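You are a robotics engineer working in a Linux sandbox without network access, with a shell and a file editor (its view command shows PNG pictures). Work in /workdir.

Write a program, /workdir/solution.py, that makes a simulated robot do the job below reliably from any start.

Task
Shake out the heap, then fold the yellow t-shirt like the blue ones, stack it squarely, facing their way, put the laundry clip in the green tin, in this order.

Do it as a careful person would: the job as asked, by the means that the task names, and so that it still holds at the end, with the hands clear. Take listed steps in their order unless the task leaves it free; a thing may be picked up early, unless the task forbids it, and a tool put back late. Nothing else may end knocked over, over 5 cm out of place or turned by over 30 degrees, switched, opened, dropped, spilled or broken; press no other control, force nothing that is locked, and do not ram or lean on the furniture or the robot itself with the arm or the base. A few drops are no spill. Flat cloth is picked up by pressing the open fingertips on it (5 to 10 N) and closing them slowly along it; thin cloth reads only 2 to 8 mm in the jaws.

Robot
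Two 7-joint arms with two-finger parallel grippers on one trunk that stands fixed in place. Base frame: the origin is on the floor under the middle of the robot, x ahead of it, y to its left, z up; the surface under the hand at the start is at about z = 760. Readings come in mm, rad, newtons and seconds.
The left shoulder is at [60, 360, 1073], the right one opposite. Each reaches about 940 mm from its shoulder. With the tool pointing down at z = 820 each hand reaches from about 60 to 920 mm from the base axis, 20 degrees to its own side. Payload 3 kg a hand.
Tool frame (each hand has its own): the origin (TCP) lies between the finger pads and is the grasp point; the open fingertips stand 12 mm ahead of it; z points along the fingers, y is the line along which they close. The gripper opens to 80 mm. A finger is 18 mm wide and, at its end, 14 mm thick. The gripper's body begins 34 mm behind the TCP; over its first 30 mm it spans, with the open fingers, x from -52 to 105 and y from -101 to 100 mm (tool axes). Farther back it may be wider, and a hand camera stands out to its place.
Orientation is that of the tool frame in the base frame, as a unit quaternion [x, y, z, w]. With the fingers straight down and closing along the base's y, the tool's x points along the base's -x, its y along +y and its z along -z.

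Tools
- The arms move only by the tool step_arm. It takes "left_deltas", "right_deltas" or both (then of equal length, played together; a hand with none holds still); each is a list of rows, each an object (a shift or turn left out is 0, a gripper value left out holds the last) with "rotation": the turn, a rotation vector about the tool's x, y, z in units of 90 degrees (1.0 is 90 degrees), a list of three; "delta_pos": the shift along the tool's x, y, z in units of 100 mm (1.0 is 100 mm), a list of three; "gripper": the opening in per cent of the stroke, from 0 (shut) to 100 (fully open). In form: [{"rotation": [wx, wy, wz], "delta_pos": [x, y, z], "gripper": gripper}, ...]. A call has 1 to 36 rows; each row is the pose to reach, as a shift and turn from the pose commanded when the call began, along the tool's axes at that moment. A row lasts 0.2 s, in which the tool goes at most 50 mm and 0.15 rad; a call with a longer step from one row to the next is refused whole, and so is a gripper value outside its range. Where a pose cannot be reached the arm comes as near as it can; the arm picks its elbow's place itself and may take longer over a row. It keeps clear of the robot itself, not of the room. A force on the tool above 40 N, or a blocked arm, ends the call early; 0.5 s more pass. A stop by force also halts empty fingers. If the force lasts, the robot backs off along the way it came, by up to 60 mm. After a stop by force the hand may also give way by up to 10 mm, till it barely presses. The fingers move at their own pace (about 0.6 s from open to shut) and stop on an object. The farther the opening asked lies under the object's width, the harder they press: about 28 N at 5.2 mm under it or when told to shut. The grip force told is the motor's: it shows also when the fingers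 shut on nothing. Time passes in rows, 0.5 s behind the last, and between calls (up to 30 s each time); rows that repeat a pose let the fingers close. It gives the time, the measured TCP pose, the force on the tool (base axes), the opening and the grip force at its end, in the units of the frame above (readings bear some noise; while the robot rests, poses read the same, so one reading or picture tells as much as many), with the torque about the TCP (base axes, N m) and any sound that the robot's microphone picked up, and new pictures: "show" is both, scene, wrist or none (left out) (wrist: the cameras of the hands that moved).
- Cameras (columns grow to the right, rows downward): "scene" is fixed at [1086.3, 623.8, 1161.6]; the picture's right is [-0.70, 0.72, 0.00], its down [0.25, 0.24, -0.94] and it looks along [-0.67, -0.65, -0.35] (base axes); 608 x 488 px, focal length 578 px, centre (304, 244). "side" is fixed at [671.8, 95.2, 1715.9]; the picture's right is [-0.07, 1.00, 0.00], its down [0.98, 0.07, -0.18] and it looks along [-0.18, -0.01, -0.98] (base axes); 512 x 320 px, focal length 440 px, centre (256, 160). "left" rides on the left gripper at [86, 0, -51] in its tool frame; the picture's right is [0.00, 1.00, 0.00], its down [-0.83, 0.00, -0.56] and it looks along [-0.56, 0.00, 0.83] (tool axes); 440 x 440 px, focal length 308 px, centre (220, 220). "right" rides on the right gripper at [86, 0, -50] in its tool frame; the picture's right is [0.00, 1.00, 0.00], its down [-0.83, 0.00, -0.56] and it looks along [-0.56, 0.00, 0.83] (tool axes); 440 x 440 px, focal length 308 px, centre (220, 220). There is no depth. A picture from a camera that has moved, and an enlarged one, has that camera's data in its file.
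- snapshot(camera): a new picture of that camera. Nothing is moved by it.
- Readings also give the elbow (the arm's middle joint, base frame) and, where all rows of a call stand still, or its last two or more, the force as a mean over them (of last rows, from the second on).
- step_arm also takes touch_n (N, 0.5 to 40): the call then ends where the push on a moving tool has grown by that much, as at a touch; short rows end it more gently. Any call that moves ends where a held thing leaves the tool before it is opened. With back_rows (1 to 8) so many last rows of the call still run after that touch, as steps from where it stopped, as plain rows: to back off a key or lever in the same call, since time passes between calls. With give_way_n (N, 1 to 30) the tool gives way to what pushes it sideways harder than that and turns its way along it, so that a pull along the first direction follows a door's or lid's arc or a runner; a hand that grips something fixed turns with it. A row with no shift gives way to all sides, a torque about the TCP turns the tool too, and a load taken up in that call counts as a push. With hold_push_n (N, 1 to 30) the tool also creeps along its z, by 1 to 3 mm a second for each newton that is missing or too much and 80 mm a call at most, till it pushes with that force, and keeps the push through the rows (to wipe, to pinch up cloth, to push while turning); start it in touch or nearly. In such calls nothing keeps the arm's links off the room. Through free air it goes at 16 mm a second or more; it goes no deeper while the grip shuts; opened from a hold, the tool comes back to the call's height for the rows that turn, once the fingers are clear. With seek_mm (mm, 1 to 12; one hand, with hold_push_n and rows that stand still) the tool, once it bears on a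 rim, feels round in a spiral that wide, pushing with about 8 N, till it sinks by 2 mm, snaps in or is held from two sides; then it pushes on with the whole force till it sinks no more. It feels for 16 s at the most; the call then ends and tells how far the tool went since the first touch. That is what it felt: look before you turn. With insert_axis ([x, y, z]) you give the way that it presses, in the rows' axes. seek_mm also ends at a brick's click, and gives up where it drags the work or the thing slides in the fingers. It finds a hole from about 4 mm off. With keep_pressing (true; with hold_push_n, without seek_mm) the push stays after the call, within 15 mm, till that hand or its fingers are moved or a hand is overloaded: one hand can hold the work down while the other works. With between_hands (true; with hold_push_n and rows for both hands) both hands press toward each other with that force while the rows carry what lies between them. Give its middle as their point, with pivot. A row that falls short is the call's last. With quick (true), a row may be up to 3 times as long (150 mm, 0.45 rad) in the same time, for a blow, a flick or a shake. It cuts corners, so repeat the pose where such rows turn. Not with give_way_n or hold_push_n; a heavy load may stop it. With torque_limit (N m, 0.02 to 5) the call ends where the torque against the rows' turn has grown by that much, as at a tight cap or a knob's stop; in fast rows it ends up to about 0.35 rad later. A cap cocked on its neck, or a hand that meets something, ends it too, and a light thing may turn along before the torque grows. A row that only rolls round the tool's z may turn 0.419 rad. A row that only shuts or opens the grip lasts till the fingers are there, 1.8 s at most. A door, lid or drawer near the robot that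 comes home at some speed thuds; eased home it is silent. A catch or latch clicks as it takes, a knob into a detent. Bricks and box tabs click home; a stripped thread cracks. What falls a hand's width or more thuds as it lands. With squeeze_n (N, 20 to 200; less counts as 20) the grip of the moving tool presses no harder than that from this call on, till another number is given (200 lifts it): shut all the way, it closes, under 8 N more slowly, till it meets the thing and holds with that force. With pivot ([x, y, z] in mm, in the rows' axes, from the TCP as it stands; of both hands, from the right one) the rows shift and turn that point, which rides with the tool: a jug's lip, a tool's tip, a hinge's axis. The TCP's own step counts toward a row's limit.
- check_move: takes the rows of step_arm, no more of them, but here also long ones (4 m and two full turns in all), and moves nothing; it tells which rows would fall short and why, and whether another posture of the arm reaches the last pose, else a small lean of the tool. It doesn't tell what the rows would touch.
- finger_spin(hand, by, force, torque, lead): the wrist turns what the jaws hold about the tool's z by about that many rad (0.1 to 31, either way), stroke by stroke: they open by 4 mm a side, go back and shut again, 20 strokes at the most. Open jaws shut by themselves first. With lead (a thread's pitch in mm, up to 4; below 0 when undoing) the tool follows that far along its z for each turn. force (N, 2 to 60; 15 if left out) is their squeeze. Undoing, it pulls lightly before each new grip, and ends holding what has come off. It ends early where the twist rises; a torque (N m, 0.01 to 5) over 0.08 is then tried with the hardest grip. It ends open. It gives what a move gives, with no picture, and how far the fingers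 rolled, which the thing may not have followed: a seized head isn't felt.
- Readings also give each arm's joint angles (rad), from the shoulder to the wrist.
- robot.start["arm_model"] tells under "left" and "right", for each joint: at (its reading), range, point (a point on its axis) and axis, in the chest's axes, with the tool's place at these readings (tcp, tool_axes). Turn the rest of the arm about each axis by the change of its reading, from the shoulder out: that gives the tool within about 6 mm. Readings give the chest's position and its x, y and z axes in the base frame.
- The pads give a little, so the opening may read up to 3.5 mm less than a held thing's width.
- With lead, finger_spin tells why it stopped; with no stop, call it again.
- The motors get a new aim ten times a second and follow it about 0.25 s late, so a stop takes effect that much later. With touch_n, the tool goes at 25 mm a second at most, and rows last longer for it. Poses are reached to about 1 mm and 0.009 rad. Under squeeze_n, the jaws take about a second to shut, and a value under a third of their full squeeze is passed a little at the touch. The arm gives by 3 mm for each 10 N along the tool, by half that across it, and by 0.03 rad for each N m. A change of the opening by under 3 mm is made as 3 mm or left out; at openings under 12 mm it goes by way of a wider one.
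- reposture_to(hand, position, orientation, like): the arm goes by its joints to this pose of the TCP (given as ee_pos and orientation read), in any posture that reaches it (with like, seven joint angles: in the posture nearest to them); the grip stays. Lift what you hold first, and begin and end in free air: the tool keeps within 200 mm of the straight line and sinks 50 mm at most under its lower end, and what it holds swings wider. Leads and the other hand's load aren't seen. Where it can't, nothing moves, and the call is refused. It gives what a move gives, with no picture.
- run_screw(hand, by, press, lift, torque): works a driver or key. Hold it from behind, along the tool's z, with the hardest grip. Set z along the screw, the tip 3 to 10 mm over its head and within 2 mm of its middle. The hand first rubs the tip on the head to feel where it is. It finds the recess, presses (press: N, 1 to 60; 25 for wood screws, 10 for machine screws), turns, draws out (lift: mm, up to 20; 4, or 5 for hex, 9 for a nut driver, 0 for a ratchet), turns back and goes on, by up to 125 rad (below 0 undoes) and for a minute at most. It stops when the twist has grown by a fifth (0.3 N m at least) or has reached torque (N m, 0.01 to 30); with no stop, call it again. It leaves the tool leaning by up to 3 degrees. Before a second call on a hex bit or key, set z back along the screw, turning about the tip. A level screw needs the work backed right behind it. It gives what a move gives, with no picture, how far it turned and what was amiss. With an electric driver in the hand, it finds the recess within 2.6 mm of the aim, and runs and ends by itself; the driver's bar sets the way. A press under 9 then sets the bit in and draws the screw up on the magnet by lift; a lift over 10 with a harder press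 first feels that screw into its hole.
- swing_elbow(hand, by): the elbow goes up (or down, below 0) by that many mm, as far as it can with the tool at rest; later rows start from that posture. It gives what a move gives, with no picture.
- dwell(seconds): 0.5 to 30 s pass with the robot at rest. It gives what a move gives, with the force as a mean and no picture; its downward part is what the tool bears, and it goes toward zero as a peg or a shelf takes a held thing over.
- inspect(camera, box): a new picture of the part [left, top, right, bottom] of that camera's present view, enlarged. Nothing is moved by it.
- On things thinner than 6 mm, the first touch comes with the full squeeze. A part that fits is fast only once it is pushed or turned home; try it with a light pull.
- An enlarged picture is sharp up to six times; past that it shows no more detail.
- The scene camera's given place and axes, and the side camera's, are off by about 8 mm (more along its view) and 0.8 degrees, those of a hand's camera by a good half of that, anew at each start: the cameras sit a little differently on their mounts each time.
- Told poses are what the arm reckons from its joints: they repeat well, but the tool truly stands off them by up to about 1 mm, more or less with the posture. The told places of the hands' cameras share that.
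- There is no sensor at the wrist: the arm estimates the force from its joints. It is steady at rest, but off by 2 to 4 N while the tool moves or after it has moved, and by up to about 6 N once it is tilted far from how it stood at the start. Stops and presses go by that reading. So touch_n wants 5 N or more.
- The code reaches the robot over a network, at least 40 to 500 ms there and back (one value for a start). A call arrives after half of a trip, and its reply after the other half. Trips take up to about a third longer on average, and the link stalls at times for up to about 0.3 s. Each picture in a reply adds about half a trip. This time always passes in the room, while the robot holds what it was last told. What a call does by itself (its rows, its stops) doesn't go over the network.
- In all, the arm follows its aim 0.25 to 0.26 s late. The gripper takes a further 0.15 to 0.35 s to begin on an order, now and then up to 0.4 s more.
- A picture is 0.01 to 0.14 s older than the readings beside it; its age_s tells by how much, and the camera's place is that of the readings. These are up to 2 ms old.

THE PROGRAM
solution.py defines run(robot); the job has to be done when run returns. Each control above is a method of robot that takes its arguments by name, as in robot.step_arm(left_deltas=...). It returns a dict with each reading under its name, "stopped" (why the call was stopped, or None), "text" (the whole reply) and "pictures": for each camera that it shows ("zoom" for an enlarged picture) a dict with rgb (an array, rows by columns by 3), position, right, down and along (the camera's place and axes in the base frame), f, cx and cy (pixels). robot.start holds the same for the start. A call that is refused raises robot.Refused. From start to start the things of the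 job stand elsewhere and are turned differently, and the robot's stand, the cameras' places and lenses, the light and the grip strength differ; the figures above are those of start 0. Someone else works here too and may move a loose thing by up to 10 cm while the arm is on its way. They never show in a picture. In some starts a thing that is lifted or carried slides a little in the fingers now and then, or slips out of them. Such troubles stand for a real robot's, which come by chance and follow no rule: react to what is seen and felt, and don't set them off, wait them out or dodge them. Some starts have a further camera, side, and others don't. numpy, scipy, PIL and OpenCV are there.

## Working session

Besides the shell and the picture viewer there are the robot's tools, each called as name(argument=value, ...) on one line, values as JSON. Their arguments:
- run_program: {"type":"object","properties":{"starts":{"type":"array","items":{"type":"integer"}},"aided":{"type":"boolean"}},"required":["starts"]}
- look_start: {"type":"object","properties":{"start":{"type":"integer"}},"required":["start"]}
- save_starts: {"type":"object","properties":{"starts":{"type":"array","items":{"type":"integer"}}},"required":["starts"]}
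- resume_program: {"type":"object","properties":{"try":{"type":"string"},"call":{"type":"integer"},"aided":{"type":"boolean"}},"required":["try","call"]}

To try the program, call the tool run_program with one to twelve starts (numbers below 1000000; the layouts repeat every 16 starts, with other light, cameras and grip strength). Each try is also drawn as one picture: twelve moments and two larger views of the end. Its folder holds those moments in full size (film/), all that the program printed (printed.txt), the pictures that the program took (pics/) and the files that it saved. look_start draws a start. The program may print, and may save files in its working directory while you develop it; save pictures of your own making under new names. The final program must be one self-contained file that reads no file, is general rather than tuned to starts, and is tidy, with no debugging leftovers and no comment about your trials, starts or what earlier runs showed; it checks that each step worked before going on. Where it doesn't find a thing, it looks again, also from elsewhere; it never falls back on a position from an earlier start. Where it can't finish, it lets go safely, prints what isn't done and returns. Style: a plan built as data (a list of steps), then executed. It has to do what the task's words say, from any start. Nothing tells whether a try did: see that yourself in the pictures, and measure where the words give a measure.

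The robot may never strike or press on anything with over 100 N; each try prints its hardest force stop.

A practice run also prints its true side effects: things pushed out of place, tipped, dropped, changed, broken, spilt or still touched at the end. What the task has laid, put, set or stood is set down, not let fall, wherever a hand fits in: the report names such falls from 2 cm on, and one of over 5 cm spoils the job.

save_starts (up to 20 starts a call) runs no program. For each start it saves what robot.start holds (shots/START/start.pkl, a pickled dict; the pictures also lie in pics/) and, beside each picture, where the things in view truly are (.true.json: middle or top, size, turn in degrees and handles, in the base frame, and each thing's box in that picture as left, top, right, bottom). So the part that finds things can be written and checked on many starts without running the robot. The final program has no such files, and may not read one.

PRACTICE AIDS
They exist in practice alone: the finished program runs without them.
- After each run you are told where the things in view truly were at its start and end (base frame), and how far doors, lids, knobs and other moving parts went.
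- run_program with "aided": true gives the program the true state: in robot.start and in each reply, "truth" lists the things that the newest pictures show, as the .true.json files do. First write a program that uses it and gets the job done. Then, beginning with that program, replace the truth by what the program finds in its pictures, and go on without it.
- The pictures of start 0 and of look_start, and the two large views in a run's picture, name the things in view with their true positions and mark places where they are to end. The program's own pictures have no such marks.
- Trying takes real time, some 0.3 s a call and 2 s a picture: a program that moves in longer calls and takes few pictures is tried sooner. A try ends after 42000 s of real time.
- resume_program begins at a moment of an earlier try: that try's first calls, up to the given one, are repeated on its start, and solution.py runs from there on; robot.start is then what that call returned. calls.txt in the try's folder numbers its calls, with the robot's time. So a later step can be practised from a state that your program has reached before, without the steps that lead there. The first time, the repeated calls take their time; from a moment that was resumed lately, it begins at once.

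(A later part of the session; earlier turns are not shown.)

run_program(starts=[0,1,2,3,4,5,6,7,8,9,11,15], aided=true)

```text
start 0: the program ran to its end; ended at 362 s after 145 calls; force stops 1, the hardest at 40 N; side effects: none; picture: runs/022_start0/film.png
truly, at the start (base frame, mm): yellow t-shirt middle [707.0, -97.0, 793.0], its own corners (two of the hem, then the upper outer ends) [[645.0, -97.0, 762.0], [700.0, -90.0, 761.0], [739.0, -191.0, 761.0], [664.0, -25.0, 761.0]], the middle of its top edge [796.0, -117.0, 762.0], 19% lying open; laundry clip middle [623.0, 158.0, 768.0], turned 70.0 degrees; tee tin top [616.0, 305.0, 764.0], turned -84.0 degrees; green tin middle [616.0, 305.0, 775.0], turned -84.0 degrees
truly, at the end (base frame, mm): yellow t-shirt middle [783.0, -92.0, 780.0], its own corners (two of the hem, then the upper outer ends) [[814.0, 47.0, 767.0], [679.0, -23.0, 767.0], [856.0, -193.0, 774.0], [666.0, -102.0, 765.0]], the middle of its top edge [803.0, -224.0, 769.0], 28% lying open; laundry clip middle [626.0, 314.0, 772.0], turned 92.0 degrees; tee tin top [626.0, 310.0, 764.0], turned -85.0 degrees; green tin middle [626.0, 310.0, 775.0], turned -85.0 degrees; folded blue t-shirt middle [864.0, 205.0, 795.0], turned -74.0 degrees; flat wooden tray middle [846.0, 200.0, 764.0], turned -77.0 degrees; folded blue t-shirt middle [870.0, 205.0, 774.0], turned -77.0 degrees; shallow wicker basket middle [695.0, -467.0, 790.0], turned -93.0 degrees
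truly, parts that move: nutcracker lever turns from -7 (shut) to 100 (open) degrees: 100 at the start, 100 to 100 on the way, 100 at the end
Not done: spread the shirt face up, fold the shirt across, bring the pile near, fold the shirt onto the pile (the hem does not lie flat)

start 1: the program ran to its end; ended at 189 s after 79 calls; force stops 3, the hardest at 50 N; side effects: none; picture: runs/022_start1/film.png
truly, at the start (base frame, mm): yellow t-shirt middle [707.0, 103.0, 793.0], its own corners (two of the hem, then the upper outer ends) [[645.0, 103.0, 762.0], [700.0, 110.0, 761.0], [739.0, 9.0, 761.0], [664.0, 175.0, 761.0]], the middle of its top edge [796.0, 83.0, 762.0], 19% lying open; laundry clip middle [634.0, 349.0, 768.0], turned 124.0 degrees; tee tin top [623.0, 522.0, 764.0], turned -101.0 degrees; shallow wicker basket middle [684.0, -263.0, 790.0], turned -92.0 degrees; green tin middle [623.0, 522.0, 775.0], turned -101.0 degrees; cup of rice middle [940.0, -30.0, 786.0], turned 0.0 degrees; walnut middle [898.0, -159.0, 783.0], turned -150.0 degrees; walnut middle [898.0, -201.0, 783.0], turned -30.0 degrees; nut bowl middle [910.0, -180.0, 781.0], turned 0.0 degrees; folded blue t-shirt middle [823.0, 384.0, 795.0], turned -87.0 degrees; walnut middle [934.0, -180.0, 783.0], turned 90.0 degrees
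truly, at the end (base frame, mm): yellow t-shirt middle [728.0, 39.0, 769.0], its own corners (two of the hem, then the upper outer ends) [[850.0, 260.0, 762.0], [638.0, 70.0, 762.0], [779.0, -86.0, 761.0], [534.0, 136.0, 746.0]], the middle of its top edge [639.0, -97.0, 773.0], 58% lying open; laundry clip middle [623.0, 535.0, 772.0], turned 77.0 degrees; tee tin top [621.0, 528.0, 764.0], turned -100.0 degrees; green tin middle [621.0, 528.0, 775.0], turned -100.0 degrees; folded blue t-shirt middle [823.0, 384.0, 795.0], turned -87.0 degrees; folded blue t-shirt middle [836.0, 378.0, 774.0], turned -89.0 degrees; shallow wicker basket middle [687.0, -262.0, 790.0], turned -93.0 degrees; flat wooden tray middle [830.0, 381.0, 764.0], turned -88.0 degrees
Not done: shake out the heap, spread the shirt face up, fold the shirt across, bring the pile near, fold the shirt onto the pile (the right hand holds no cloth)

start 2: the program ran to its end; ended at 330 s after 122 calls; force stops 1, the hardest at 40 N; side effects: none; picture: runs/022_start2/film.png
truly, at the start (base frame, mm): yellow t-shirt middle [703.0, 97.0, 793.0], its own corners (two of the hem, then the upper outer ends) [[765.0, 97.0, 762.0], [710.0, 90.0, 761.0], [671.0, 191.0, 761.0], [746.0, 25.0, 761.0]], the middle of its top edge [614.0, 117.0, 762.0], 20% lying open; laundry clip middle [600.0, 375.0, 768.0], turned 159.0 degrees; tee tin top [632.0, 501.0, 764.0], turned -82.0 degrees; green tin middle [632.0, 501.0, 775.0], turned -82.0 degrees
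truly, at the end (base frame, mm): yellow t-shirt middle [752.0, 40.0, 773.0], its own corners (two of the hem, then the upper outer ends) [[817.0, -56.0, 793.0], [741.0, -34.0, 764.0], [820.0, 212.0, 767.0], [575.0, -94.0, 767.0]], the middle of its top edge [640.0, 164.0, 762.0], 54% lying open; laundry clip middle [631.0, 504.0, 772.0], turned 99.0 degrees; tee tin top [633.0, 504.0, 764.0], turned -82.0 degrees; green tin middle [633.0, 504.0, 775.0], turned -82.0 degrees; folded blue t-shirt middle [862.0, 382.0, 795.0], turned -95.0 degrees; shallow wicker basket middle [689.0, -286.0, 790.0], turned -87.0 degrees; folded blue t-shirt middle [871.0, 369.0, 774.0], turned -98.0 degrees; flat wooden tray middle [868.0, 379.0, 764.0], turned -96.0 degrees
truly, parts that move: nutcracker lever turns from -7 (shut) to 100 (open) degrees: 100 at the start, 100 to 100 on the way, 100 at the end
Not done: spread the shirt face up, fold the shirt across, bring the pile near, fold the shirt onto the pile (the hem does not lie flat)

start 3: the program ran to its end; ended at 157 s after 65 calls; force stops 0; side effects: none; picture: runs/022_start3/film.png
truly, at the start (base frame, mm): yellow t-shirt middle [703.0, 97.0, 793.0], its own corners (two of the hem, then the upper outer ends) [[765.0, 97.0, 762.0], [710.0, 90.0, 761.0], [671.0, 191.0, 761.0], [746.0, 25.0, 761.0]], the middle of its top edge [614.0, 117.0, 762.0], 20% lying open; laundry clip middle [633.0, 417.0, 768.0], turned -175.0 degrees; tee tin top [644.0, 549.0, 764.0], turned -97.0 degrees; green tin middle [644.0, 549.0, 775.0], turned -97.0 degrees
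truly, at the end (base frame, mm): yellow t-shirt middle [772.0, 63.0, 775.0], its own corners (two of the hem, then the upper outer ends) [[643.0, -84.0, 762.0], [682.0, 235.0, 765.0], [812.0, 252.0, 782.0], [815.0, -67.0, 789.0]], the middle of its top edge [778.0, 55.0, 766.0], 40% lying open; laundry clip middle [643.0, 563.0, 772.0], turned 83.0 degrees; tee tin top [642.0, 554.0, 764.0], turned -96.0 degrees; green tin middle [642.0, 554.0, 775.0], turned -96.0 degrees; shallow wicker basket middle [684.0, -270.0, 790.0], turned -92.0 degrees; folded blue t-shirt middle [880.0, 388.0, 795.0], turned -95.0 degrees; folded blue t-shirt middle [890.0, 375.0, 774.0], turned -98.0 degrees; flat wooden tray middle [887.0, 384.0, 764.0], turned -96.0 degrees
truly, parts that move: nutcracker lever turns from -7 (shut) to 100 (open) degrees: 100 at the start, 100 to 100 on the way, 100 at the end
Not done: shake out the heap, spread the shirt face up, fold the shirt across, bring the pile near, fold the shirt onto the pile (the right hand holds no cloth)

start 4: the program ran to its end; ended at 268 s after 110 calls; force stops 0; side effects: none; picture: runs/022_start4/film.png
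truly, at the start (base frame, mm): yellow t-shirt middle [703.0, 147.0, 793.0], its own corners (two of the hem, then the upper outer ends) [[765.0, 147.0, 762.0], [710.0, 140.0, 761.0], [671.0, 241.0, 761.0], [746.0, 75.0, 761.0]], the middle of its top edge [614.0, 167.0, 762.0], 20% lying open; laundry clip middle [599.0, 377.0, 768.0], turned 18.0 degrees; tee tin top [625.0, 527.0, 764.0], turned -99.0 degrees; green tin middle [625.0, 527.0, 775.0], turned -99.0 degrees; shallow wicker basket middle [681.0, -227.0, 790.0], turned -90.0 degrees
truly, at the end (base frame, mm): yellow t-shirt middle [802.0, 405.0, 818.0], its own corners (two of the hem, then the upper outer ends) [[851.0, 403.0, 807.0], [884.0, 365.0, 810.0], [852.0, 406.0, 814.0], [787.0, 390.0, 810.0]], the middle of its top edge [919.0, 414.0, 807.0], 28% lying open; laundry clip middle [621.0, 536.0, 772.0], turned -97.0 degrees; tee tin top [620.0, 531.0, 764.0], turned -99.0 degrees; green tin middle [620.0, 531.0, 775.0], turned -99.0 degrees; shallow wicker basket middle [680.0, -229.0, 790.0], turned -91.0 degrees; folded blue t-shirt middle [830.0, 412.0, 795.0], turned -91.0 degrees; flat wooden tray middle [812.0, 415.0, 764.0], turned -92.0 degrees; folded blue t-shirt middle [834.0, 404.0, 774.0], turned -93.0 degrees
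truly, parts that move: nutcracker lever turns from -7 (shut) to 100 (open) degrees: 100 at the start, 100 to 100 on the way, 100 at the end

start 5: the program ran to its end; ended at 244 s after 106 calls; force stops 1, the hardest at 76 N; side effects: none; picture: runs/022_start5/film.png
truly, at the start (base frame, mm): yellow t-shirt middle [707.0, 103.0, 793.0], its own corners (two of the hem, then the upper outer ends) [[645.0, 103.0, 762.0], [700.0, 110.0, 761.0], [739.0, 9.0, 761.0], [664.0, 175.0, 761.0]], the middle of its top edge [796.0, 83.0, 762.0], 19% lying open; laundry clip middle [636.0, 346.0, 768.0], turned 55.0 degrees; tee tin top [630.0, 549.0, 764.0], turned -109.0 degrees; green tin middle [630.0, 549.0, 775.0], turned -109.0 degrees; shallow wicker basket middle [684.0, -293.0, 790.0], turned -91.0 degrees; cup of rice middle [940.0, -30.0, 786.0], turned 0.0 degrees; walnut middle [898.0, -159.0, 783.0], turned -150.0 degrees; walnut middle [898.0, -201.0, 783.0], turned -30.0 degrees
truly, at the end (base frame, mm): yellow t-shirt middle [782.0, 46.0, 779.0], its own corners (two of the hem, then the upper outer ends) [[832.0, 241.0, 764.0], [736.0, 39.0, 768.0], [773.0, -97.0, 777.0], [657.0, 73.0, 766.0]], the middle of its top edge [817.0, -61.0, 790.0], 27% lying open; laundry clip middle [634.0, 569.0, 772.0], turned 68.0 degrees; tee tin top [633.0, 569.0, 764.0], turned -109.0 degrees; green tin middle [633.0, 569.0, 775.0], turned -109.0 degrees; shallow wicker basket middle [684.0, -293.0, 790.0], turned -91.0 degrees; folded blue t-shirt middle [849.0, 381.0, 795.0], turned -89.0 degrees; folded blue t-shirt middle [860.0, 373.0, 774.0], turned -92.0 degrees; flat wooden tray middle [856.0, 377.0, 764.0], turned -90.0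 degrees
Not done: spread the shirt face up, fold the shirt across, bring the pile near, fold the shirt onto the pile (the hem does not lie flat)

start 6: the program ran to its end; ended at 264 s after 118 calls; force stops 0; side effects: none; picture: runs/022_start6/film.png
truly, at the start (base frame, mm): yellow t-shirt middle [707.0, -97.0, 793.0], its own corners (two of the hem, then the upper outer ends) [[645.0, -97.0, 762.0], [700.0, -90.0, 761.0], [739.0, -191.0, 761.0], [664.0, -25.0, 761.0]], the middle of its top edge [796.0, -117.0, 762.0], 19% lying open; laundry clip middle [628.0, 133.0, 768.0], turned 81.0 degrees; tee tin top [626.0, 349.0, 764.0], turned -83.0 degrees; green tin middle [626.0, 349.0, 775.0], turned -83.0 degrees; cup of rice middle [940.0, -230.0, 786.0], turned 0.0 degrees; walnut middle [898.0, -359.0, 783.0], turned -150.0 degrees; shallow wicker basket middle [691.0, -488.0, 790.0], turned -90.0 degrees; folded blue t-shirt middle [840.0, 168.0, 795.0], turned -98.0 degrees; walnut middle [898.0, -401.0, 783.0], turned -30.0 degrees; nut bowl middle [910.0, -380.0, 781.0], turned 0.0 degrees; folded blue t-shirt middle [849.0, 153.0, 774.0], turned -101.0 degrees; walnut middle [934.0, -380.0, 783.0], turned 90.0 degrees; flat wooden tray middle [846.0, 164.0, 764.0], turned -99.0 degrees
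truly, at the end (base frame, mm): yellow t-shirt middle [815.0, 163.0, 819.0], its own corners (two of the hem, then the upper outer ends) [[902.0, 191.0, 807.0], [904.0, 135.0, 809.0], [847.0, 174.0, 820.0], [804.0, 161.0, 807.0]], the middle of its top edge [926.0, 153.0, 811.0], 30% lying open; laundry clip middle [635.0, 360.0, 772.0], turned 99.0 degrees; tee tin top [635.0, 354.0, 764.0], turned -83.0 degrees; green tin middle [635.0, 354.0, 775.0], turned -83.0 degrees; folded blue t-shirt middle [839.0, 170.0, 795.0], turned -96.0 degrees; flat wooden tray middle [817.0, 172.0, 764.0], turned -97.0 degrees; folded blue t-shirt middle [838.0, 158.0, 774.0], turned -98.0 degrees; shallow wicker basket middle [691.0, -488.0, 790.0], turned -90.0 degrees
truly, parts that move: nutcracker lever turns from -7 (shut) to 100 (open) degrees: 100 at the start, 100 to 100 on the way, 100 at the end; wire bail turns from 0 (shut) to 115 (open) degrees: 0 at the start, 0 to 0 on the way, 0 at the end

start 7: the program ran to its end; ended at 326 s after 129 calls; force stops 0; side effects: tee tray was pushed out of place; picture: runs/022_start7/film.png
truly, at the start (base frame, mm): yellow t-shirt middle [703.0, 97.0, 793.0], its own corners (two of the hem, then the upper outer ends) [[765.0, 97.0, 762.0], [710.0, 90.0, 761.0], [671.0, 191.0, 761.0], [746.0, 25.0, 761.0]], the middle of its top edge [614.0, 117.0, 762.0], 20% lying open; laundry clip middle [608.0, 394.0, 768.0], turned -72.0 degrees; tee tin top [640.0, 515.0, 764.0], turned -86.0 degrees; green tin middle [640.0, 515.0, 775.0], turned -86.0 degrees
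truly, at the end (base frame, mm): yellow t-shirt middle [680.0, 261.0, 820.0], its own corners (two of the hem, then the upper outer ends) [[723.0, 292.0, 807.0], [783.0, 238.0, 808.0], [711.0, 278.0, 807.0], [677.0, 239.0, 807.0]], the middle of its top edge [797.0, 282.0, 807.0], 30% lying open; laundry clip middle [639.0, 522.0, 772.0], turned -84.0 degrees; tee tin top [639.0, 519.0, 764.0], turned -86.0 degrees; green tin middle [639.0, 519.0, 775.0], turned -86.0 degrees; shallow wicker basket middle [685.0, -293.0, 790.0], turned -87.0 degrees; folded blue t-shirt middle [702.0, 265.0, 795.0], turned -79.0 degrees; folded blue t-shirt middle [710.0, 265.0, 774.0], turned -82.0 degrees; flat wooden tray middle [687.0, 258.0, 764.0], turned -80.0 degrees
truly, parts that move: nutcracker lever turns from -7 (shut) to 100 (open) degrees: 100 at the start, 100 to 100 on the way, 100 at the end
Not done: slide the pile back (the tray is not in view)

start 8: the program ran to its end; ended at 353 s after 135 calls; force stops 0; side effects: none; picture: runs/022_start8/film.png
truly, at the start (base frame, mm): yellow t-shirt middle [703.0, -3.0, 793.0], its own corners (two of the hem, then the upper outer ends) [[765.0, -3.0, 762.0], [710.0, -10.0, 761.0], [671.0, 91.0, 761.0], [746.0, -75.0, 761.0]], the middle of its top edge [614.0, 17.0, 762.0], 20% lying open; laundry clip middle [635.0, 252.0, 768.0], turned -72.0 degrees; tee tin top [620.0, 398.0, 764.0], turned -93.0 degrees; green tin middle [620.0, 398.0, 775.0], turned -93.0 degrees; shallow wicker basket middle [686.0, -345.0, 790.0], turned -91.0 degrees; folded blue t-shirt middle [836.0, 279.0, 795.0], turned -92.0 degrees
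truly, at the end (base frame, mm): yellow t-shirt middle [823.0, 258.0, 819.0], its own corners (two of the hem, then the upper outer ends) [[900.0, 277.0, 807.0], [911.0, 207.0, 807.0], [853.0, 264.0, 807.0], [811.0, 246.0, 807.0]], the middle of its top edge [932.0, 253.0, 810.0], 30% lying open; laundry clip middle [619.0, 405.0, 772.0], turned -89.0 degrees; tee tin top [620.0, 402.0, 764.0], turned -92.0 degrees; green tin middle [620.0, 402.0, 775.0], turned -92.0 degrees; shallow wicker basket middle [686.0, -344.0, 790.0], turned -91.0 degrees; folded blue t-shirt middle [845.0, 258.0, 795.0], turned -89.0 degrees; flat wooden tray middle [826.0, 255.0, 764.0], turned -90.0 degrees; folded blue t-shirt middle [847.0, 251.0, 774.0], turned -91.0 degrees

start 9: the program ran to its end; ended at 286 s after 114 calls; force stops 0; side effects: none; picture: runs/022_start9/film.png
truly, at the start (base frame, mm): yellow t-shirt middle [703.0, -103.0, 793.0], its own corners (two of the hem, then the upper outer ends) [[765.0, -103.0, 762.0], [710.0, -110.0, 761.0], [671.0, -9.0, 761.0], [746.0, -175.0, 761.0]], the middle of its top edge [614.0, -83.0, 762.0], 20% lying open; laundry clip middle [600.0, 187.0, 768.0], turned -81.0 degrees; tee tin top [621.0, 321.0, 764.0], turned -96.0 degrees; green tin middle [621.0, 321.0, 775.0], turned -96.0 degrees; cup of rice middle [940.0, -230.0, 786.0], turned 0.0 degrees; walnut middle [898.0, -359.0, 783.0], turned -150.0 degrees; shallow wicker basket middle [694.0, -465.0, 790.0], turned -87.0 degrees; nut bowl middle [910.0, -380.0, 781.0], turned 0.0 degrees; walnut middle [898.0, -401.0, 783.0], turned -30.0 degrees; walnut middle [934.0, -380.0, 783.0], turned 90.0 degrees
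truly, at the end (base frame, mm): yellow t-shirt middle [813.0, 226.0, 819.0], its own corners (two of the hem, then the upper outer ends) [[880.0, 241.0, 807.0], [897.0, 181.0, 807.0], [834.0, 237.0, 809.0], [812.0, 215.0, 807.0]], the middle of its top edge [931.0, 228.0, 807.0], 30% lying open; laundry clip middle [619.0, 327.0, 772.0], turned -95.0 degrees; tee tin top [619.0, 323.0, 764.0], turned -95.0 degrees; green tin middle [619.0, 323.0, 775.0], turned -95.0 degrees; folded blue t-shirt middle [830.0, 227.0, 795.0], turned -89.0 degrees; flat wooden tray middle [813.0, 226.0, 764.0], turned -91.0 degrees; folded blue t-shirt middle [835.0, 220.0, 774.0], turned -91.0 degrees; shallow wicker basket middle [694.0, -465.0, 790.0], turned -87.0 degrees

start 11: the program ran to its end; ended at 216 s after 93 calls; force stops 0; side effects: none; picture: runs/022_start11/film.png
truly, at the start (base frame, mm): yellow t-shirt middle [703.0, -3.0, 793.0], its own corners (two of the hem, then the upper outer ends) [[765.0, -3.0, 762.0], [710.0, -10.0, 761.0], [671.0, 91.0, 761.0], [746.0, -75.0, 761.0]], the middle of its top edge [614.0, 17.0, 762.0], 20% lying open; laundry clip middle [649.0, 250.0, 768.0], turned -60.0 degrees; tee tin top [636.0, 411.0, 764.0], turned -86.0 degrees; green tin middle [636.0, 411.0, 775.0], turned -86.0 degrees; shallow wicker basket middle [700.0, -382.0, 790.0], turned -90.0 degrees
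truly, at the end (base frame, mm): yellow t-shirt middle [757.0, -44.0, 773.0], its own corners (two of the hem, then the upper outer ends) [[831.0, 190.0, 762.0], [643.0, 45.0, 762.0], [804.0, -145.0, 782.0], [564.0, -29.0, 764.0]], the middle of its top edge [749.0, -210.0, 767.0], 49% lying open; laundry clip middle [641.0, 421.0, 772.0], turned -82.0 degrees; tee tin top [638.0, 416.0, 764.0], turned -86.0 degrees; green tin middle [638.0, 416.0, 775.0], turned -86.0 degrees; folded blue t-shirt middle [834.0, 318.0, 795.0], turned -84.0 degrees; folded blue t-shirt middle [848.0, 315.0, 774.0], turned -87.0 degrees; flat wooden tray middle [841.0, 316.0, 764.0], turned -86.0 degrees; shallow wicker basket middle [700.0, -382.0, 790.0], turned -90.0 degrees
truly, parts that move: nutcracker lever turns from -7 (shut) to 100 (open) degrees: 100 at the start, 100 to 100 on the way, 100 at the end
Not done: spread the shirt face up, fold the shirt across, bring the pile near, fold the shirt onto the pile (the hem does not lie flat)

start 15: the program ran to its end; ended at 289 s after 114 calls; force stops 0; side effects: none; picture: runs/022_start15/film.png
truly, at the start (base frame, mm): yellow t-shirt middle [707.0, -97.0, 793.0], its own corners (two of the hem, then the upper outer ends) [[645.0, -97.0, 762.0], [700.0, -90.0, 761.0], [739.0, -191.0, 761.0], [664.0, -25.0, 761.0]], the middle of its top edge [796.0, -117.0, 762.0], 19% lying open; laundry clip middle [600.0, 171.0, 768.0], turned -88.0 degrees; tee tin top [671.0, 296.0, 764.0], turned -100.0 degrees; green tin middle [671.0, 296.0, 775.0], turned -100.0 degrees; cup of rice middle [940.0, -230.0, 786.0], turned 0.0 degrees; walnut middle [898.0, -359.0, 783.0], turned -150.0 degrees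; shallow wicker basket middle [682.0, -474.0, 790.0], turned -92.0 degrees; nut bowl middle [910.0, -380.0, 781.0], turned 0.0 degrees; walnut middle [898.0, -401.0, 783.0], turned -30.0 degrees; walnut middle [934.0, -380.0, 783.0], turned 90.0 degrees
truly, at the end (base frame, mm): yellow t-shirt middle [860.0, 177.0, 819.0], its own corners (two of the hem, then the upper outer ends) [[924.0, 205.0, 807.0], [951.0, 160.0, 807.0], [893.0, 192.0, 818.0], [874.0, 147.0, 807.0]], the middle of its top edge [980.0, 201.0, 807.0], 30% lying open; laundry clip middle [668.0, 308.0, 772.0], turned -101.0 degrees; tee tin top [665.0, 301.0, 764.0], turned -100.0 degrees; green tin middle [665.0, 301.0, 775.0], turned -100.0 degrees; folded blue t-shirt middle [876.0, 179.0, 795.0], turned -79.0 degrees; flat wooden tray middle [855.0, 177.0, 764.0], turned -82.0 degrees; folded blue t-shirt middle [880.0, 179.0, 774.0], turned -82.0 degrees; shallow wicker basket middle [682.0, -474.0, 790.0], turned -92.0 degrees
truly, parts that move: wire bail turns from 0 (shut) to 115 (open) degrees: 0 at the start, 0 to 0 on the way, 0 at the end
```

```bash
cd /workdir/dev; for s in 0 1 2 3 4 5 6 7 8 9 11 15; do echo "== $s"; grep -E "^(STEP (shake|spread|fold)|TROUBLE|var|stack)|FAIL" ../runs/022_start$s/log.txt | sed -E 's/real=[0-9]+ //; s/STEP (shake|spread).*/#\1/; s/STEP fold the shirt/#/; s/TROUBLE/!/; s/, /,/g' | cut -c1-130 | tr '\n' '|'; echo; done
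```

```text
== 0
var 78 0|! the clip is not in the fingers|#shake|#spread|# across|! the left hand holds no cloth|#shake|#spread|! the right hand holds no cloth|#shake|#spread|! the hem does not lie flat|#shake|#spread|! the hem does not lie flat|#shake|widened FAIL t=243.7 L [521,90,1171] 5.0 [-1,-4,1] R [520,-270,1170] 5.0 [0,5,0] stopped in row 4 (left hand): the force on the to|#spread|over FAIL t=256.7 L [732,-20,787] 35.8 [-1,-1,0] R [841,-280,789] 35.8 [2,0,-1] stopped in row 7 (right hand): the force on the to|! stopped in row 7 (right hand): the force on the tool passed its limit at 40 N (the readings are from after the stop); the comman|#shake|#spread|! the hem does not lie flat|
== 1
var 78 0|#shake|#spread|# across|! the shirt's front does not show|#shake|#spread|! the hem does not lie flat|#shake|over FAIL t=119.0 L [791,210,785] 40.0 [-2,-1,-1] R [615,-69,785] 39.8 [-1,0,2] stopped in row 7 (right hand): the force on the to|! stopped in row 7 (right hand): the force on the tool passed its limit at 45 N (the readings are from after the stop); the comman|#shake|! the right hand holds no cloth|#shake|over FAIL t=138.5 L [812,218,786] 40.0 [-1,-2,0] R [607,-67,786] 40.0 [0,-1,2] stopped in row 7 (right hand): the force on the too|! stopped in row 7 (right hand): the force on the tool passed its limit at 50 N (the readings are from after the stop); the comman|#shake|over FAIL t=144.3 L [805,213,786] 40.0 [0,-3,-1] R [609,-63,786] 40.0 [0,-1,1] stopped in row 7 (right hand): the force on the too|! stopped in row 7 (right hand): the force on the tool passed its limit at 40 N (the readings are from after the stop); the comman|#shake|! the right hand holds no cloth|
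== 2
var 78 5|! the clip is not in the fingers|#shake|#spread|# across|hang FAIL t=116.1 L [672,192,916] 0.0 [-1,1,-3] R [672,-81,916] 3.4 [1,0,-1] stopped in row 4 (left hand): the held thing left the|! stopped in row 4 (left hand): the held thing left the tool; the commanded pose is now the measured one|#shake|widened FAIL t=146.2 L [519,221,1170] 6.8 [-1,-5,-3] R [519,-114,1169] 5.1 [2,6,1] stopped in row 8 (left hand): the force on the |#spread|! the hem does not lie flat|#shake|widened FAIL t=181.7 L [521,235,1171] 6.8 [-2,-5,-3] R [519,-128,1169] 4.6 [1,6,-1] stopped in row 4 (right hand): the force on th|#spread|! the hem does not lie flat|#shake|over FAIL t=201.0 L [817,294,814] 40.4 [-2,3,3] R [808,-103,801] 39.8 [1,0,-1] stopped in row 7 (left hand): the force on the tool|! stopped in row 7 (left hand): the force on the tool passed its limit at 40 N (the readings are from after the stop); the command|#shake|#spread|! the hem does not lie flat|#shake|#spread|! the hem does not lie flat|#shake|#spread|! the hem does not lie flat|
== 3
var 55 5|#shake|#spread|! the right hand holds no cloth|#shake|! the right hand holds no cloth|#shake|! the right hand holds no cloth|#shake|! the right hand holds no cloth|#shake|! the right hand holds no cloth|#shake|! the right hand holds no cloth|
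== 4
var 55 0|! the clip is not in the fingers|#shake|#spread|# across|# onto the pile|stack [-125.7  -96. ] [96.3 79.7] 35296.0|
== 5
var 78 0|! the clip is not in the fingers|#shake|#spread|! the right hand holds no cloth|#shake|over FAIL t=91.6 L [641,193,790] 40.0 [0,0,0] R [814,-84,796] 40.0 [3,-2,1] stopped in row 7 (right hand): the force on the tool p|! stopped in row 7 (right hand): the force on the tool passed its limit at 76 N (the readings are from after the stop); the comman|#shake|#spread|! the hem does not lie flat|#shake|! the right hand holds no cloth|#shake|#spread|! the hem does not lie flat|#shake|! the left hand holds no cloth|#shake|#spread|! the hem does not lie flat|#shake|#spread|! the hem does not lie flat|
== 6
var 78 0|#shake|#spread|# across|# onto the pile|stack [-117.5 -102.6] [87.9 88.9] 36572.0|
== 7
var 78 0|#shake|#spread|# across|! the right hand holds no cloth|#shake|#spread|! the hem does not lie flat|#shake|#spread|# across|# onto the pile|stack [-123.6  -97.3] [102.   98.8] 39620.0|! the tray is not in view|! the tray is not in view|! the tray is not in view|
== 8
var 78 0|#shake|widened FAIL t=55.6 L [519,160,1172] 3.4 [0,-6,-2] R [519,-210,1171] 6.8 [0,5,-1] stopped in row 8 (left hand): the force on the t|#spread|! the left hand holds no cloth|#shake|#spread|! the hem does not lie flat|#shake|widened FAIL t=114.2 L [520,129,1171] 7.3 [1,-7,-1] R [520,-179,1170] 4.4 [0,4,-1] stopped in row 3 (right hand): the force on the|#spread|! the hem does not lie flat|#shake|#spread|! the hem does not lie flat|#shake|! the right hand holds no cloth|#shake|widened FAIL t=185.4 L [519,160,1170] 7.0 [0,-6,0] R [520,-210,1170] 2.5 [1,4,0] stopped in row 3 (left hand): the force on the to|#spread|# across|# onto the pile|stack [-123.8 -100.8] [96.8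 98.9] 40240.0|
== 9
var 78 5|#shake|#spread|# across|# onto the pile|stack [-125.5 -101.6] [103.2  98.5] 41724.0|! the clip is not in the fingers|
== 11
var 55 0|#shake|#spread|! the left hand holds no cloth|#shake|#spread|! the hem does not lie flat|#shake|#spread|! the hem does not lie flat|#shake|#spread|! the hem does not lie flat|#shake|! the left hand holds no cloth|#shake|#spread|! the hem does not lie flat|
== 15
var 78 5|#shake|widened FAIL t=73.8 L [519,93,1170] 5.2 [0,-4,0] R [520,-278,1171] 4.2 [1,4,-1] stopped in row 8 (right hand): the force on the to|#spread|# across|# onto the pile|stack [-107.9  -93.8] [104.5 103.2] 37904.0|
```

```bash
cd /workdir/dev; grep -n "def shake_out" -A28 f3_017.py; grep -n "def spread" -A42 f3_017.py | head -60
```

```text
260:    def shake_out(self):
261-        """Hangs the shirt by its two outermost points, shakes it and trails it onto the table, the hem nearest."""
262-        arms, cloth = self.arms, self.view_shirt()
263-        holds = {hand: cloth.hold_near(tip, -90 * SIDE[hand], 40) for hand, tip in cloth.tips().items()}
264-        width = apart(holds["left"].centre, holds["right"].centre)
265-        span = 385 if width < 260 else min(385, width + 15)
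266-
267-        def at(x, z, span=span):
268-            return pair([x, self.lane, z], span)
269-
270-        self.pinch(holds, 40, pitch=(10, 10), thick=3)
271-        mark('hang')  #dbg
272-        arms.fly(arms.shifted(130 * Z), at(660, 1050, max(span - 55, min(width, span))), at(520, 1170), step=70)
273-        self.shake((40, 0, -70), 3)
274-        mark('trail!')  #dbg
275-        arms.go(paced(at(self.edge - 58, 960), 80), at(680, 880), at(self.edge + 237, 900), step=55, quick=True)
276-        arms.go(at(self.edge + 232, 820, 250), self.let_go(), at(self.edge + 232, 910, 250))
277-        self.shirt = np.array([670, self.lane])
278-
279-    def spread(self):
280-        """Hangs the shirt by the corners of its hem and lays it out toward the side that brings its front up."""
281-        arms = self.arms
282-        found = self.view_shirt().hem()
283-        if not found:
284-            raise Trouble("the hem does not lie flat")
285-        hem, width = found
286-        inset = max(32, self.edge + 36 - hem.centre[0])
287-        reach = {hand: width / 2 - 18 for hand in HANDS}
288-        while self.places["tray"].covers(hem.at(inset + 32, reach["left"]), TRAY_SIZE, 16):
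279:    def spread(self):
280-        """Hangs the shirt by the corners of its hem and lays it out toward the side that brings its front up."""
281-        arms = self.arms
282-        found = self.view_shirt().hem()
283-        if not found:
284-            raise Trouble("the hem does not lie flat")
285-        hem, width = found
286-        inset = max(32, self.edge + 36 - hem.centre[0])
287-        reach = {hand: width / 2 - 18 for hand in HANDS}
288-        while self.places["tray"].covers(hem.at(inset + 32, reach["left"]), TRAY_SIZE, 16):
289-            reach["left"] -= 4
290-        span = min(sum(reach.values()) - 5, 258)
291-
292-        def at(x, z):
293-            return pair([x, self.lane, z], span)
294-
295-        self.pinch({hand: Place(hem.at(inset, SIDE[hand] * reach[hand]), hem.yaw - 90 * SIDE[hand]) for hand in HANDS}, 36)
296-        mark('hang')  #dbg
297-        arms.fly(arms.shifted(100 * Z), at(620, 1100), at(500, 1210), step=70)
298-        self.shake((40, 0, -60), 2)
299-        mark('trail!')  #dbg
300-        arms.go(paced(at(self.edge - 58, 990), 80), at(680, 915), at(765, 920), step=55, quick=True, show="wrist")
301-        self.check_hold()
302-        if any(shows_print(self.picture(hand)) for hand in HANDS):
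303-            mark('forward!')  #dbg
304-            arms.go(at(808, 895), at(815, 815))
305-        else:
306-            mark('lifted!')  #dbg
307-            arms.fly(at(780, 1060), at(862, 1185), PAUSE, step=60)
308-            mark('draped!')  #dbg
309-            arms.go(at(862, 1150), at(460, 800))
310-        arms.go(self.let_go(), arms.shifted(100 * Z))
311-        self.shirt = np.array([690, self.lane])
312-
313-    def fold_across(self):
314-        """Lifts the shirt by a ridge across its waist, turns it and lays it down with the collar to the left."""
315-        arms, cloth = self.arms, self.view_shirt()
316-        shirt = cloth.face((0, 180))
317-        if not shirt:
318-            raise Trouble("the shirt's front does not show")
319-        waist = Place(shirt.at(-CROSS_FOLD), nearest(shirt.yaw, 0))
320-        reach = {hand: cloth.extent(waist.centre, heading(waist.yaw + 90 * SIDE[hand])) - 26 for hand in HANDS}
321-        note('shirt', shirt, reach)  #dbg
```

```bash
cd /workdir/dev; for s in 0 1 2 3 4 5 6 7 8 9 10 11 12 13 14 15 16; do [ -f ../runs/017_start$s/log.txt ] || continue; echo "== $s"; grep -E "^(STEP (shake|spread|fold)|TROUBLE|var|stack)|FAIL" ../runs/017_start$s/log.txt | sed -E 's/real=[0-9]+ //; s/STEP (shake|spread).*/#\1/; s/STEP fold the shirt/#/; s/TROUBLE/!/; s/, /,/g' | cut -c1-60 | tr '\n' '|'; echo; done; for s in 0 3 5 8 11; do echo == $s; awk '/STEP shake/{n++} n==1' ../runs/022_start$s/log.txt | grep -vE '^      (own|j|-)' | sed -E 's/real=[0-9]+ //; s/, /,/g; s/Place\(centre=array\(//g' | grep -vE '^(look|paw|collar|over|.play|STEP)' | cut -c1-150 | head -32; done
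```

```text
== 0
var 50|#shake|#spread|# across|# onto the pile|! the clip is not in the fingers|
== 1
var 50|#shake|#spread|# across|# onto the pile|
== 2
var 50|#shake|#spread|# across|# onto the pile|apex FAIL t=147.3 L [760,225,1081] 6.6 [-2,3,-1] R [613,187,|! a hand did not get where it was sent|.recover FAIL t=149.5 L [761,226,1116] 6.6 [-2,1,-2] R [613,|.recover FAIL t=153.3 L [687,179,1138] 6.6 [-1,2,-4] R [635,|
== 3
var 35|#shake|#spread|# across|! the shirt's front does not show|#shake|! the left hand holds no cloth|#shake|! the left hand holds no cloth|#shake|! the left hand holds no cloth|
== 4
var 35|#shake|hang FAIL t=46.2 L [520,302,1166] 0.0 [0,0,-1] R [521,-83,11|! stopped in row 9 (left hand): the held thing left the tool|#shake|! the right hand holds no cloth|#shake|#spread|# across|slid FAIL t=145.0 L [604,291,774] 79.9 [0,-1,1] R [560,-119,|! stopped in row 16 (left hand): the force on the tool passe|# onto the pile|over FAIL t=164.1 L [745,93,929] 59.9 [0,1,1] R [736,-71,945|! a hand did not get where it was sent|! the tray does not go where it should|! the tray does not go where it should|
== 5
var 50|#shake|#spread|# across|# onto the pile|
== 8
var 50|#shake|#spread|# across|! the shirt is not in view|#shake|! the shirt is not in view|#shake|! the shirt is not in view|#shake|! the shirt is not in view|
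== 9
var 50|#shake|#spread|# across|# onto the pile|apex FAIL t=163.0 L [747,216,1084] 6.8 [-1,0,-1] R [605,191,|! a hand did not get where it was sent|.recover FAIL t=164.4 L [747,216,1115] 6.8 [-2,-1,-2] R [606|.carry_clip FAIL t=205.6 L [634,627,772] 49.5 [-1,-2,2] R [5|! stopped in row 4 (left hand): the force on the tool passed|
== 10
var 35|#shake|#spread|# across|slid FAIL t=128.4 L [566,254,774] 79.8 [-1,3,6] R [560,-136,|! stopped in row 17 (left hand): the force on the tool passe|# onto the pile|! the tray does not go where it should|! the tray does not go where it should|! the clip is not in the fingers|
== 11
var 35|! the clip is not in the fingers|#shake|#spread|# across|over rim FAIL t=134.2 L [577,225,782] 80.0 [1,0,1] R [562,-1|! stopped in row 7 (left hand): the force on the tool passed|# onto the pile|apex FAIL t=167.1 L [776,226,1102] 7.8 [-1,-1,0] R [622,182,|! a hand did not get where it was sent|.carry_clip FAIL t=209.3 L [639,426,781] 17.7 [0,0,0] R [558|! stopped in row 15 (left hand): the force on the tool passe|! the tin is not in view|! the tin is not in view|
== 12
var 35|#shake|#spread|# across|slid FAIL t=121.8 L [562,232,773] 80.0 [1,0,2] R [559,-179,1|! stopped in row 10 (left hand): the force on the tool passe|# onto the pile|! the clip is not in the fingers|
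== 15
var 50|#shake|#spread|# across|over rim FAIL t=155.8 L [570,206,781] 80.1 [0,0,2] R [560,-1|! stopped in row 7 (left hand): the force on the tool passed|# onto the pile|! the tray is not in view|! the tray is not in view|
== 0
pinch {'left': [653.8,-32.8,  0. ]),yaw=-80.0),'right': [ 735.8,-178.8,   0. ]),yaw=80.0)} {'left': 10,'right': 10}
pinched   t=77.4 L [655,-34,779] 7.0 [0,1,8] R [736,-177,776] 3.9 [-1,-2,7] 
hang      t=80.8 L [521,-4,1166] 7.0 [-1,-1,2] R [520,-171,1166] 3.9 [1,-1,0] 
widened   t=86.5 L [518,101,1172] 7.0 [-1,-1,0] R [519,-277,1171] 3.6 [0,0,1] 
.shake_out t=87.4 L [521,100,1170] 7.0 [-2,-1,-1] R [519,-277,1170] 3.6 [0,0,1] 
shaken    t=89.6 L [520,102,1169] 7.0 [0,0,0] R [521,-277,1169] 3.6 [-1,1,0] 
trail     t=92.6 L [769,100,900] 7.0 [1,-1,0] R [769,-278,900] 3.6 [1,0,0] 
.shake_out t=95.4 L [802,38,910] 44.8 [0,1,0] R [802,-212,910] 45.1 [0,-1,-1] 
hem [580. ,-30.1,  0. ]),yaw=-6.49934627965456) 318.0440221101475 True
pinch {'left': [627.8,106.4,  0. ]),yaw=-96.49934627965456),'right': [ 595.8,-173.9,   0. ]),yaw=83.50065372034544)} {'left': 0,'right': 0}
pinched   t=103.1 L [629,106,775] 3.6 [-1,0,7] R [597,-174,775] 3.1 [-1,1,6] 
hang      t=105.9 L [499,41,1206] 3.6 [0,0,-1] R [499,-218,1206] 3.4 [1,-1,0] 
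shaken    t=108.3 L [500,40,1211] 3.6 [0,0,0] R [500,-217,1210] 3.4 [0,0,0] 
trail     t=111.2 L [765,41,919] 3.6 [-1,0,-1] R [765,-217,919] 3.4 [1,-1,-1] 
lifted    t=114.6 L [862,40,1185] 3.6 [-3,-1,0] R [862,-218,1185] 3.4 [0,-1,-1] 
draped    t=119.0 L [459,41,800] 3.4 [-1,-1,1] R [460,-216,800] 3.1 [-1,0,0] 
.spread   t=121.2 L [461,42,900] 44.5 [0,1,0] R [460,-218,900] 44.8 [1,0,0] 
shirt [636. ,-90.1,  0. ]),yaw=-2.454031674527073) {'left': 136.0,'right': 138.0}
pinch {'left': [616.8, 46.8,  0. ]),yaw=-92.45403167452707),'right': [ 605.2,-224.9,   0. ]),yaw=87.54596832547293)} {'left': 0,'right': -7}
pinched   t=128.8 L [617,46,775] 0.0 [-3,1,8] R [606,-225,775] 3.6 [1,0,7] 
TROUBLE the left hand holds no cloth
.recover  t=131.8 L [616,47,906] 30.0 [-1,1,0] R [605,-226,906] 29.7 [1,-1,0] 
== 3
pinch {'left': [644.9,166.8,  0. ]),yaw=-50.0),'right': [756.9, 28.8,  0. ]),yaw=100.0)} {'left': 10,'right': 10}
pinched   t=41.3 L [646,165,776] 5.2 [-1,1,7] R [757,31,779] 6.6 [0,-2,8] 
hang      t=44.6 L [521,165,1166] 5.0 [0,1,0] R [521,-14,1166] 6.4 [-2,0,2] 
widened   t=49.3 L [520,264,1170] 5.0 [-2,-1,0] R [520,-112,1170] 6.4 [0,3,0] 
.shake_out t=50.2 L [520,264,1170] 5.0 [-1,-1,0] R [520,-113,1170] 6.4 [0,3,0] 
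shaken    t=52.3 L [519,262,1174] 5.0 [0,-3,-1] R [520,-114,1172] 6.4 [-2,2,0] 
trail     t=55.0 L [768,265,900] 5.0 [0,-3,0] R [766,-112,900] 6.4 [-1,3,2] 
.shake_out t=58.5 L [799,201,906] 45.2 [-2,0,0] R [799,-51,909] 45.4 [0,-1,1] 
hem [660. , 62.4,  0. ]),yaw=-2.954579824059678) 310.4126286090822 True
pinch {'left': [699. ,197.8,  0. ]),yaw=-92.95457982405968),'right': [684.9,-76.3,  0. ]),yaw=87.04542017594032)} {'left': 0,'right': -7}
pinched   t=66.3 L [700,197,775] 3.8 [0,1,7] R [686,-77,775] 0.0 [-3,0,6] 
TROUBLE the right hand holds no cloth
.recover  t=69.0 L [699,197,906] 29.8 [1,0,1] R [685,-77,906] 30.0 [1,0,1] 
== 5
pinch {'left': [660.5,177.1,  0. ]),yaw=-70.0),'right': [764.5, 29.1,  0. ]),yaw=130.0)} {'left': 10,'right': 10}
pinched   t=61.6 L [662,176,779] 7.0 [0,-1,7] R [766,30,778] 5.2 [2,-1,7] 
hang      t=64.8 L [520,135,1167] 6.7 [0,0,0] R [520,-46,1166] 4.8 [2,-2,3] 
widened   t=69.4 L [520,233,1169] 6.7 [-2,-4,0] R [520,-144,1170] 4.8 [0,1,2] 
.shake_out t=70.2 L [520,234,1170] 6.7 [-2,-4,0] R [520,-143,1170] 4.8 [0,1,2] 
shaken    t=72.2 L [518,233,1172] 6.7 [0,-2,0] R [518,-142,1174] 4.8 [1,2,3] 
trail     t=74.8 L [769,233,899] 6.7 [0,-1,-1] R [769,-144,898] 4.8 [3,0,1] 
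.shake_out t=78.2 L [800,170,909] 44.8 [1,-1,0] R [800,-81,910] 44.8 [1,-1,2] 
hem [611. , 42.1,  0. ]),yaw=3.9085442944594604) 322.7506777684595 True
pinch {'left': [633.2,187.3,  0. ]),yaw=-86.09145570554054),'right': [652.7,-98.8,  0. ]),yaw=93.90854429445946)} {'left': 0,'right': -7}
pinched   t=84.2 L [634,187,775] 4.1 [-1,-1,7] R [653,-99,776] 0.0 [2,-2,7] 
TROUBLE the right hand holds no cloth
.recover  t=87.5 L [633,187,907] 30.0 [0,0,1] R [653,-100,908] 30.0 [2,-1,2] 
== 8
pinch {'left': [655.1, 60.4,  0. ]),yaw=-80.0),'right': [761.1,-67.6,  0. ]),yaw=90.0)} {'left': 10,'right': 10}
pinched   t=47.2 L [656,58,777] 4.0 [1,0,7] R [762,-65,779] 7.1 [-1,0,7] 
hang      t=50.0 L [520,58,1164] 3.5 [2,1,-2] R [520,-110,1165] 7.0 [2,-2,-1] 
widened FAIL t=55.6 L [519,160,1172] 3.4 [0,-6,-2] R [519,-210,1171] 6.8 [0,5,-1] stopped in row 8 (left hand): the force on the tool changed by as mu
.shake_out t=56.6 L [520,154,1170] 3.4 [0,-3,-1] R [520,-206,1170] 6.8 [0,2,0] 
shaken    t=58.8 L [519,151,1173] 3.4 [1,-3,-1] R [519,-202,1173] 6.8 [-1,2,0] 
trail     t=61.9 L [759,154,897] 3.4 [1,-1,1] R [758,-204,898] 7.0 [0,3,0] 
.shake_out t=64.9 L [790,101,910] 44.8 [0,1,0] R [790,-152,909] 44.8 [0,0,-1] 
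hem [636. ,-40.4,  0. ]),yaw=-2.2167943407401793) 310.23217112349903 True
pinch {'left': [673.3, 95.3,  0. ]),yaw=-92.21679434074018),'right': [ 662.7,-178.7,   0. ]),yaw=87.78320565925982)} {'left': 0,'right': -7}
pinched   t=71.6 L [674,95,775] 0.0 [0,0,6] R [664,-179,776] 3.6 [-1,0,6] 
TROUBLE the left hand holds no cloth
.recover  t=74.8 L [672,95,906] 30.0 [2,1,-1] R [663,-179,906] 29.6 [0,0,-1] 
== 11
pinch {'left': [652.3, 66.5,  0. ]),yaw=-50.0),'right': [764.3,-67.5,  0. ]),yaw=90.0)} {'left': 10,'right': 10}
pinched   t=46.5 L [654,65,778] 3.7 [-1,-1,8] R [764,-65,780] 6.2 [3,1,7] 
hang      t=49.6 L [521,56,1166] 3.4 [0,-1,1] R [520,-119,1166] 6.2 [2,-1,1] 
widened   t=54.4 L [520,156,1171] 3.4 [0,-4,0] R [520,-219,1169] 6.2 [2,3,1] 
.shake_out t=55.2 L [520,157,1170] 3.4 [0,-4,0] R [520,-220,1170] 5.9 [3,3,1] 
shaken    t=57.2 L [518,155,1173] 3.4 [0,-3,0] R [520,-220,1171] 5.9 [2,2,1] 
trail     t=59.9 L [773,156,900] 3.4 [0,-3,0] R [772,-219,901] 6.2 [2,3,3] 
.shake_out t=63.4 L [804,95,908] 45.0 [1,1,0] R [804,-158,908] 45.0 [2,-1,2] 
hem [669. ,-57.7,  0. ]),yaw=-0.37694047959712407) 304.00657887618155 True
pinch {'left': [701.9, 76.1,  0. ]),yaw=-90.37694047959712),'right': [ 700.1,-191.9,   0. ]),yaw=89.62305952040288)} {'left': 0,'right': -7}
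pinched   t=69.1 L [702,76,775] 0.0 [-1,1,7] R [701,-193,776] 2.5 [0,-1,6] 
TROUBLE the left hand holds no cloth
.recover  t=71.8 L [702,76,908] 30.1 [0,1,0] R [699,-193,907] 30.4 [1,-1,0] 
```

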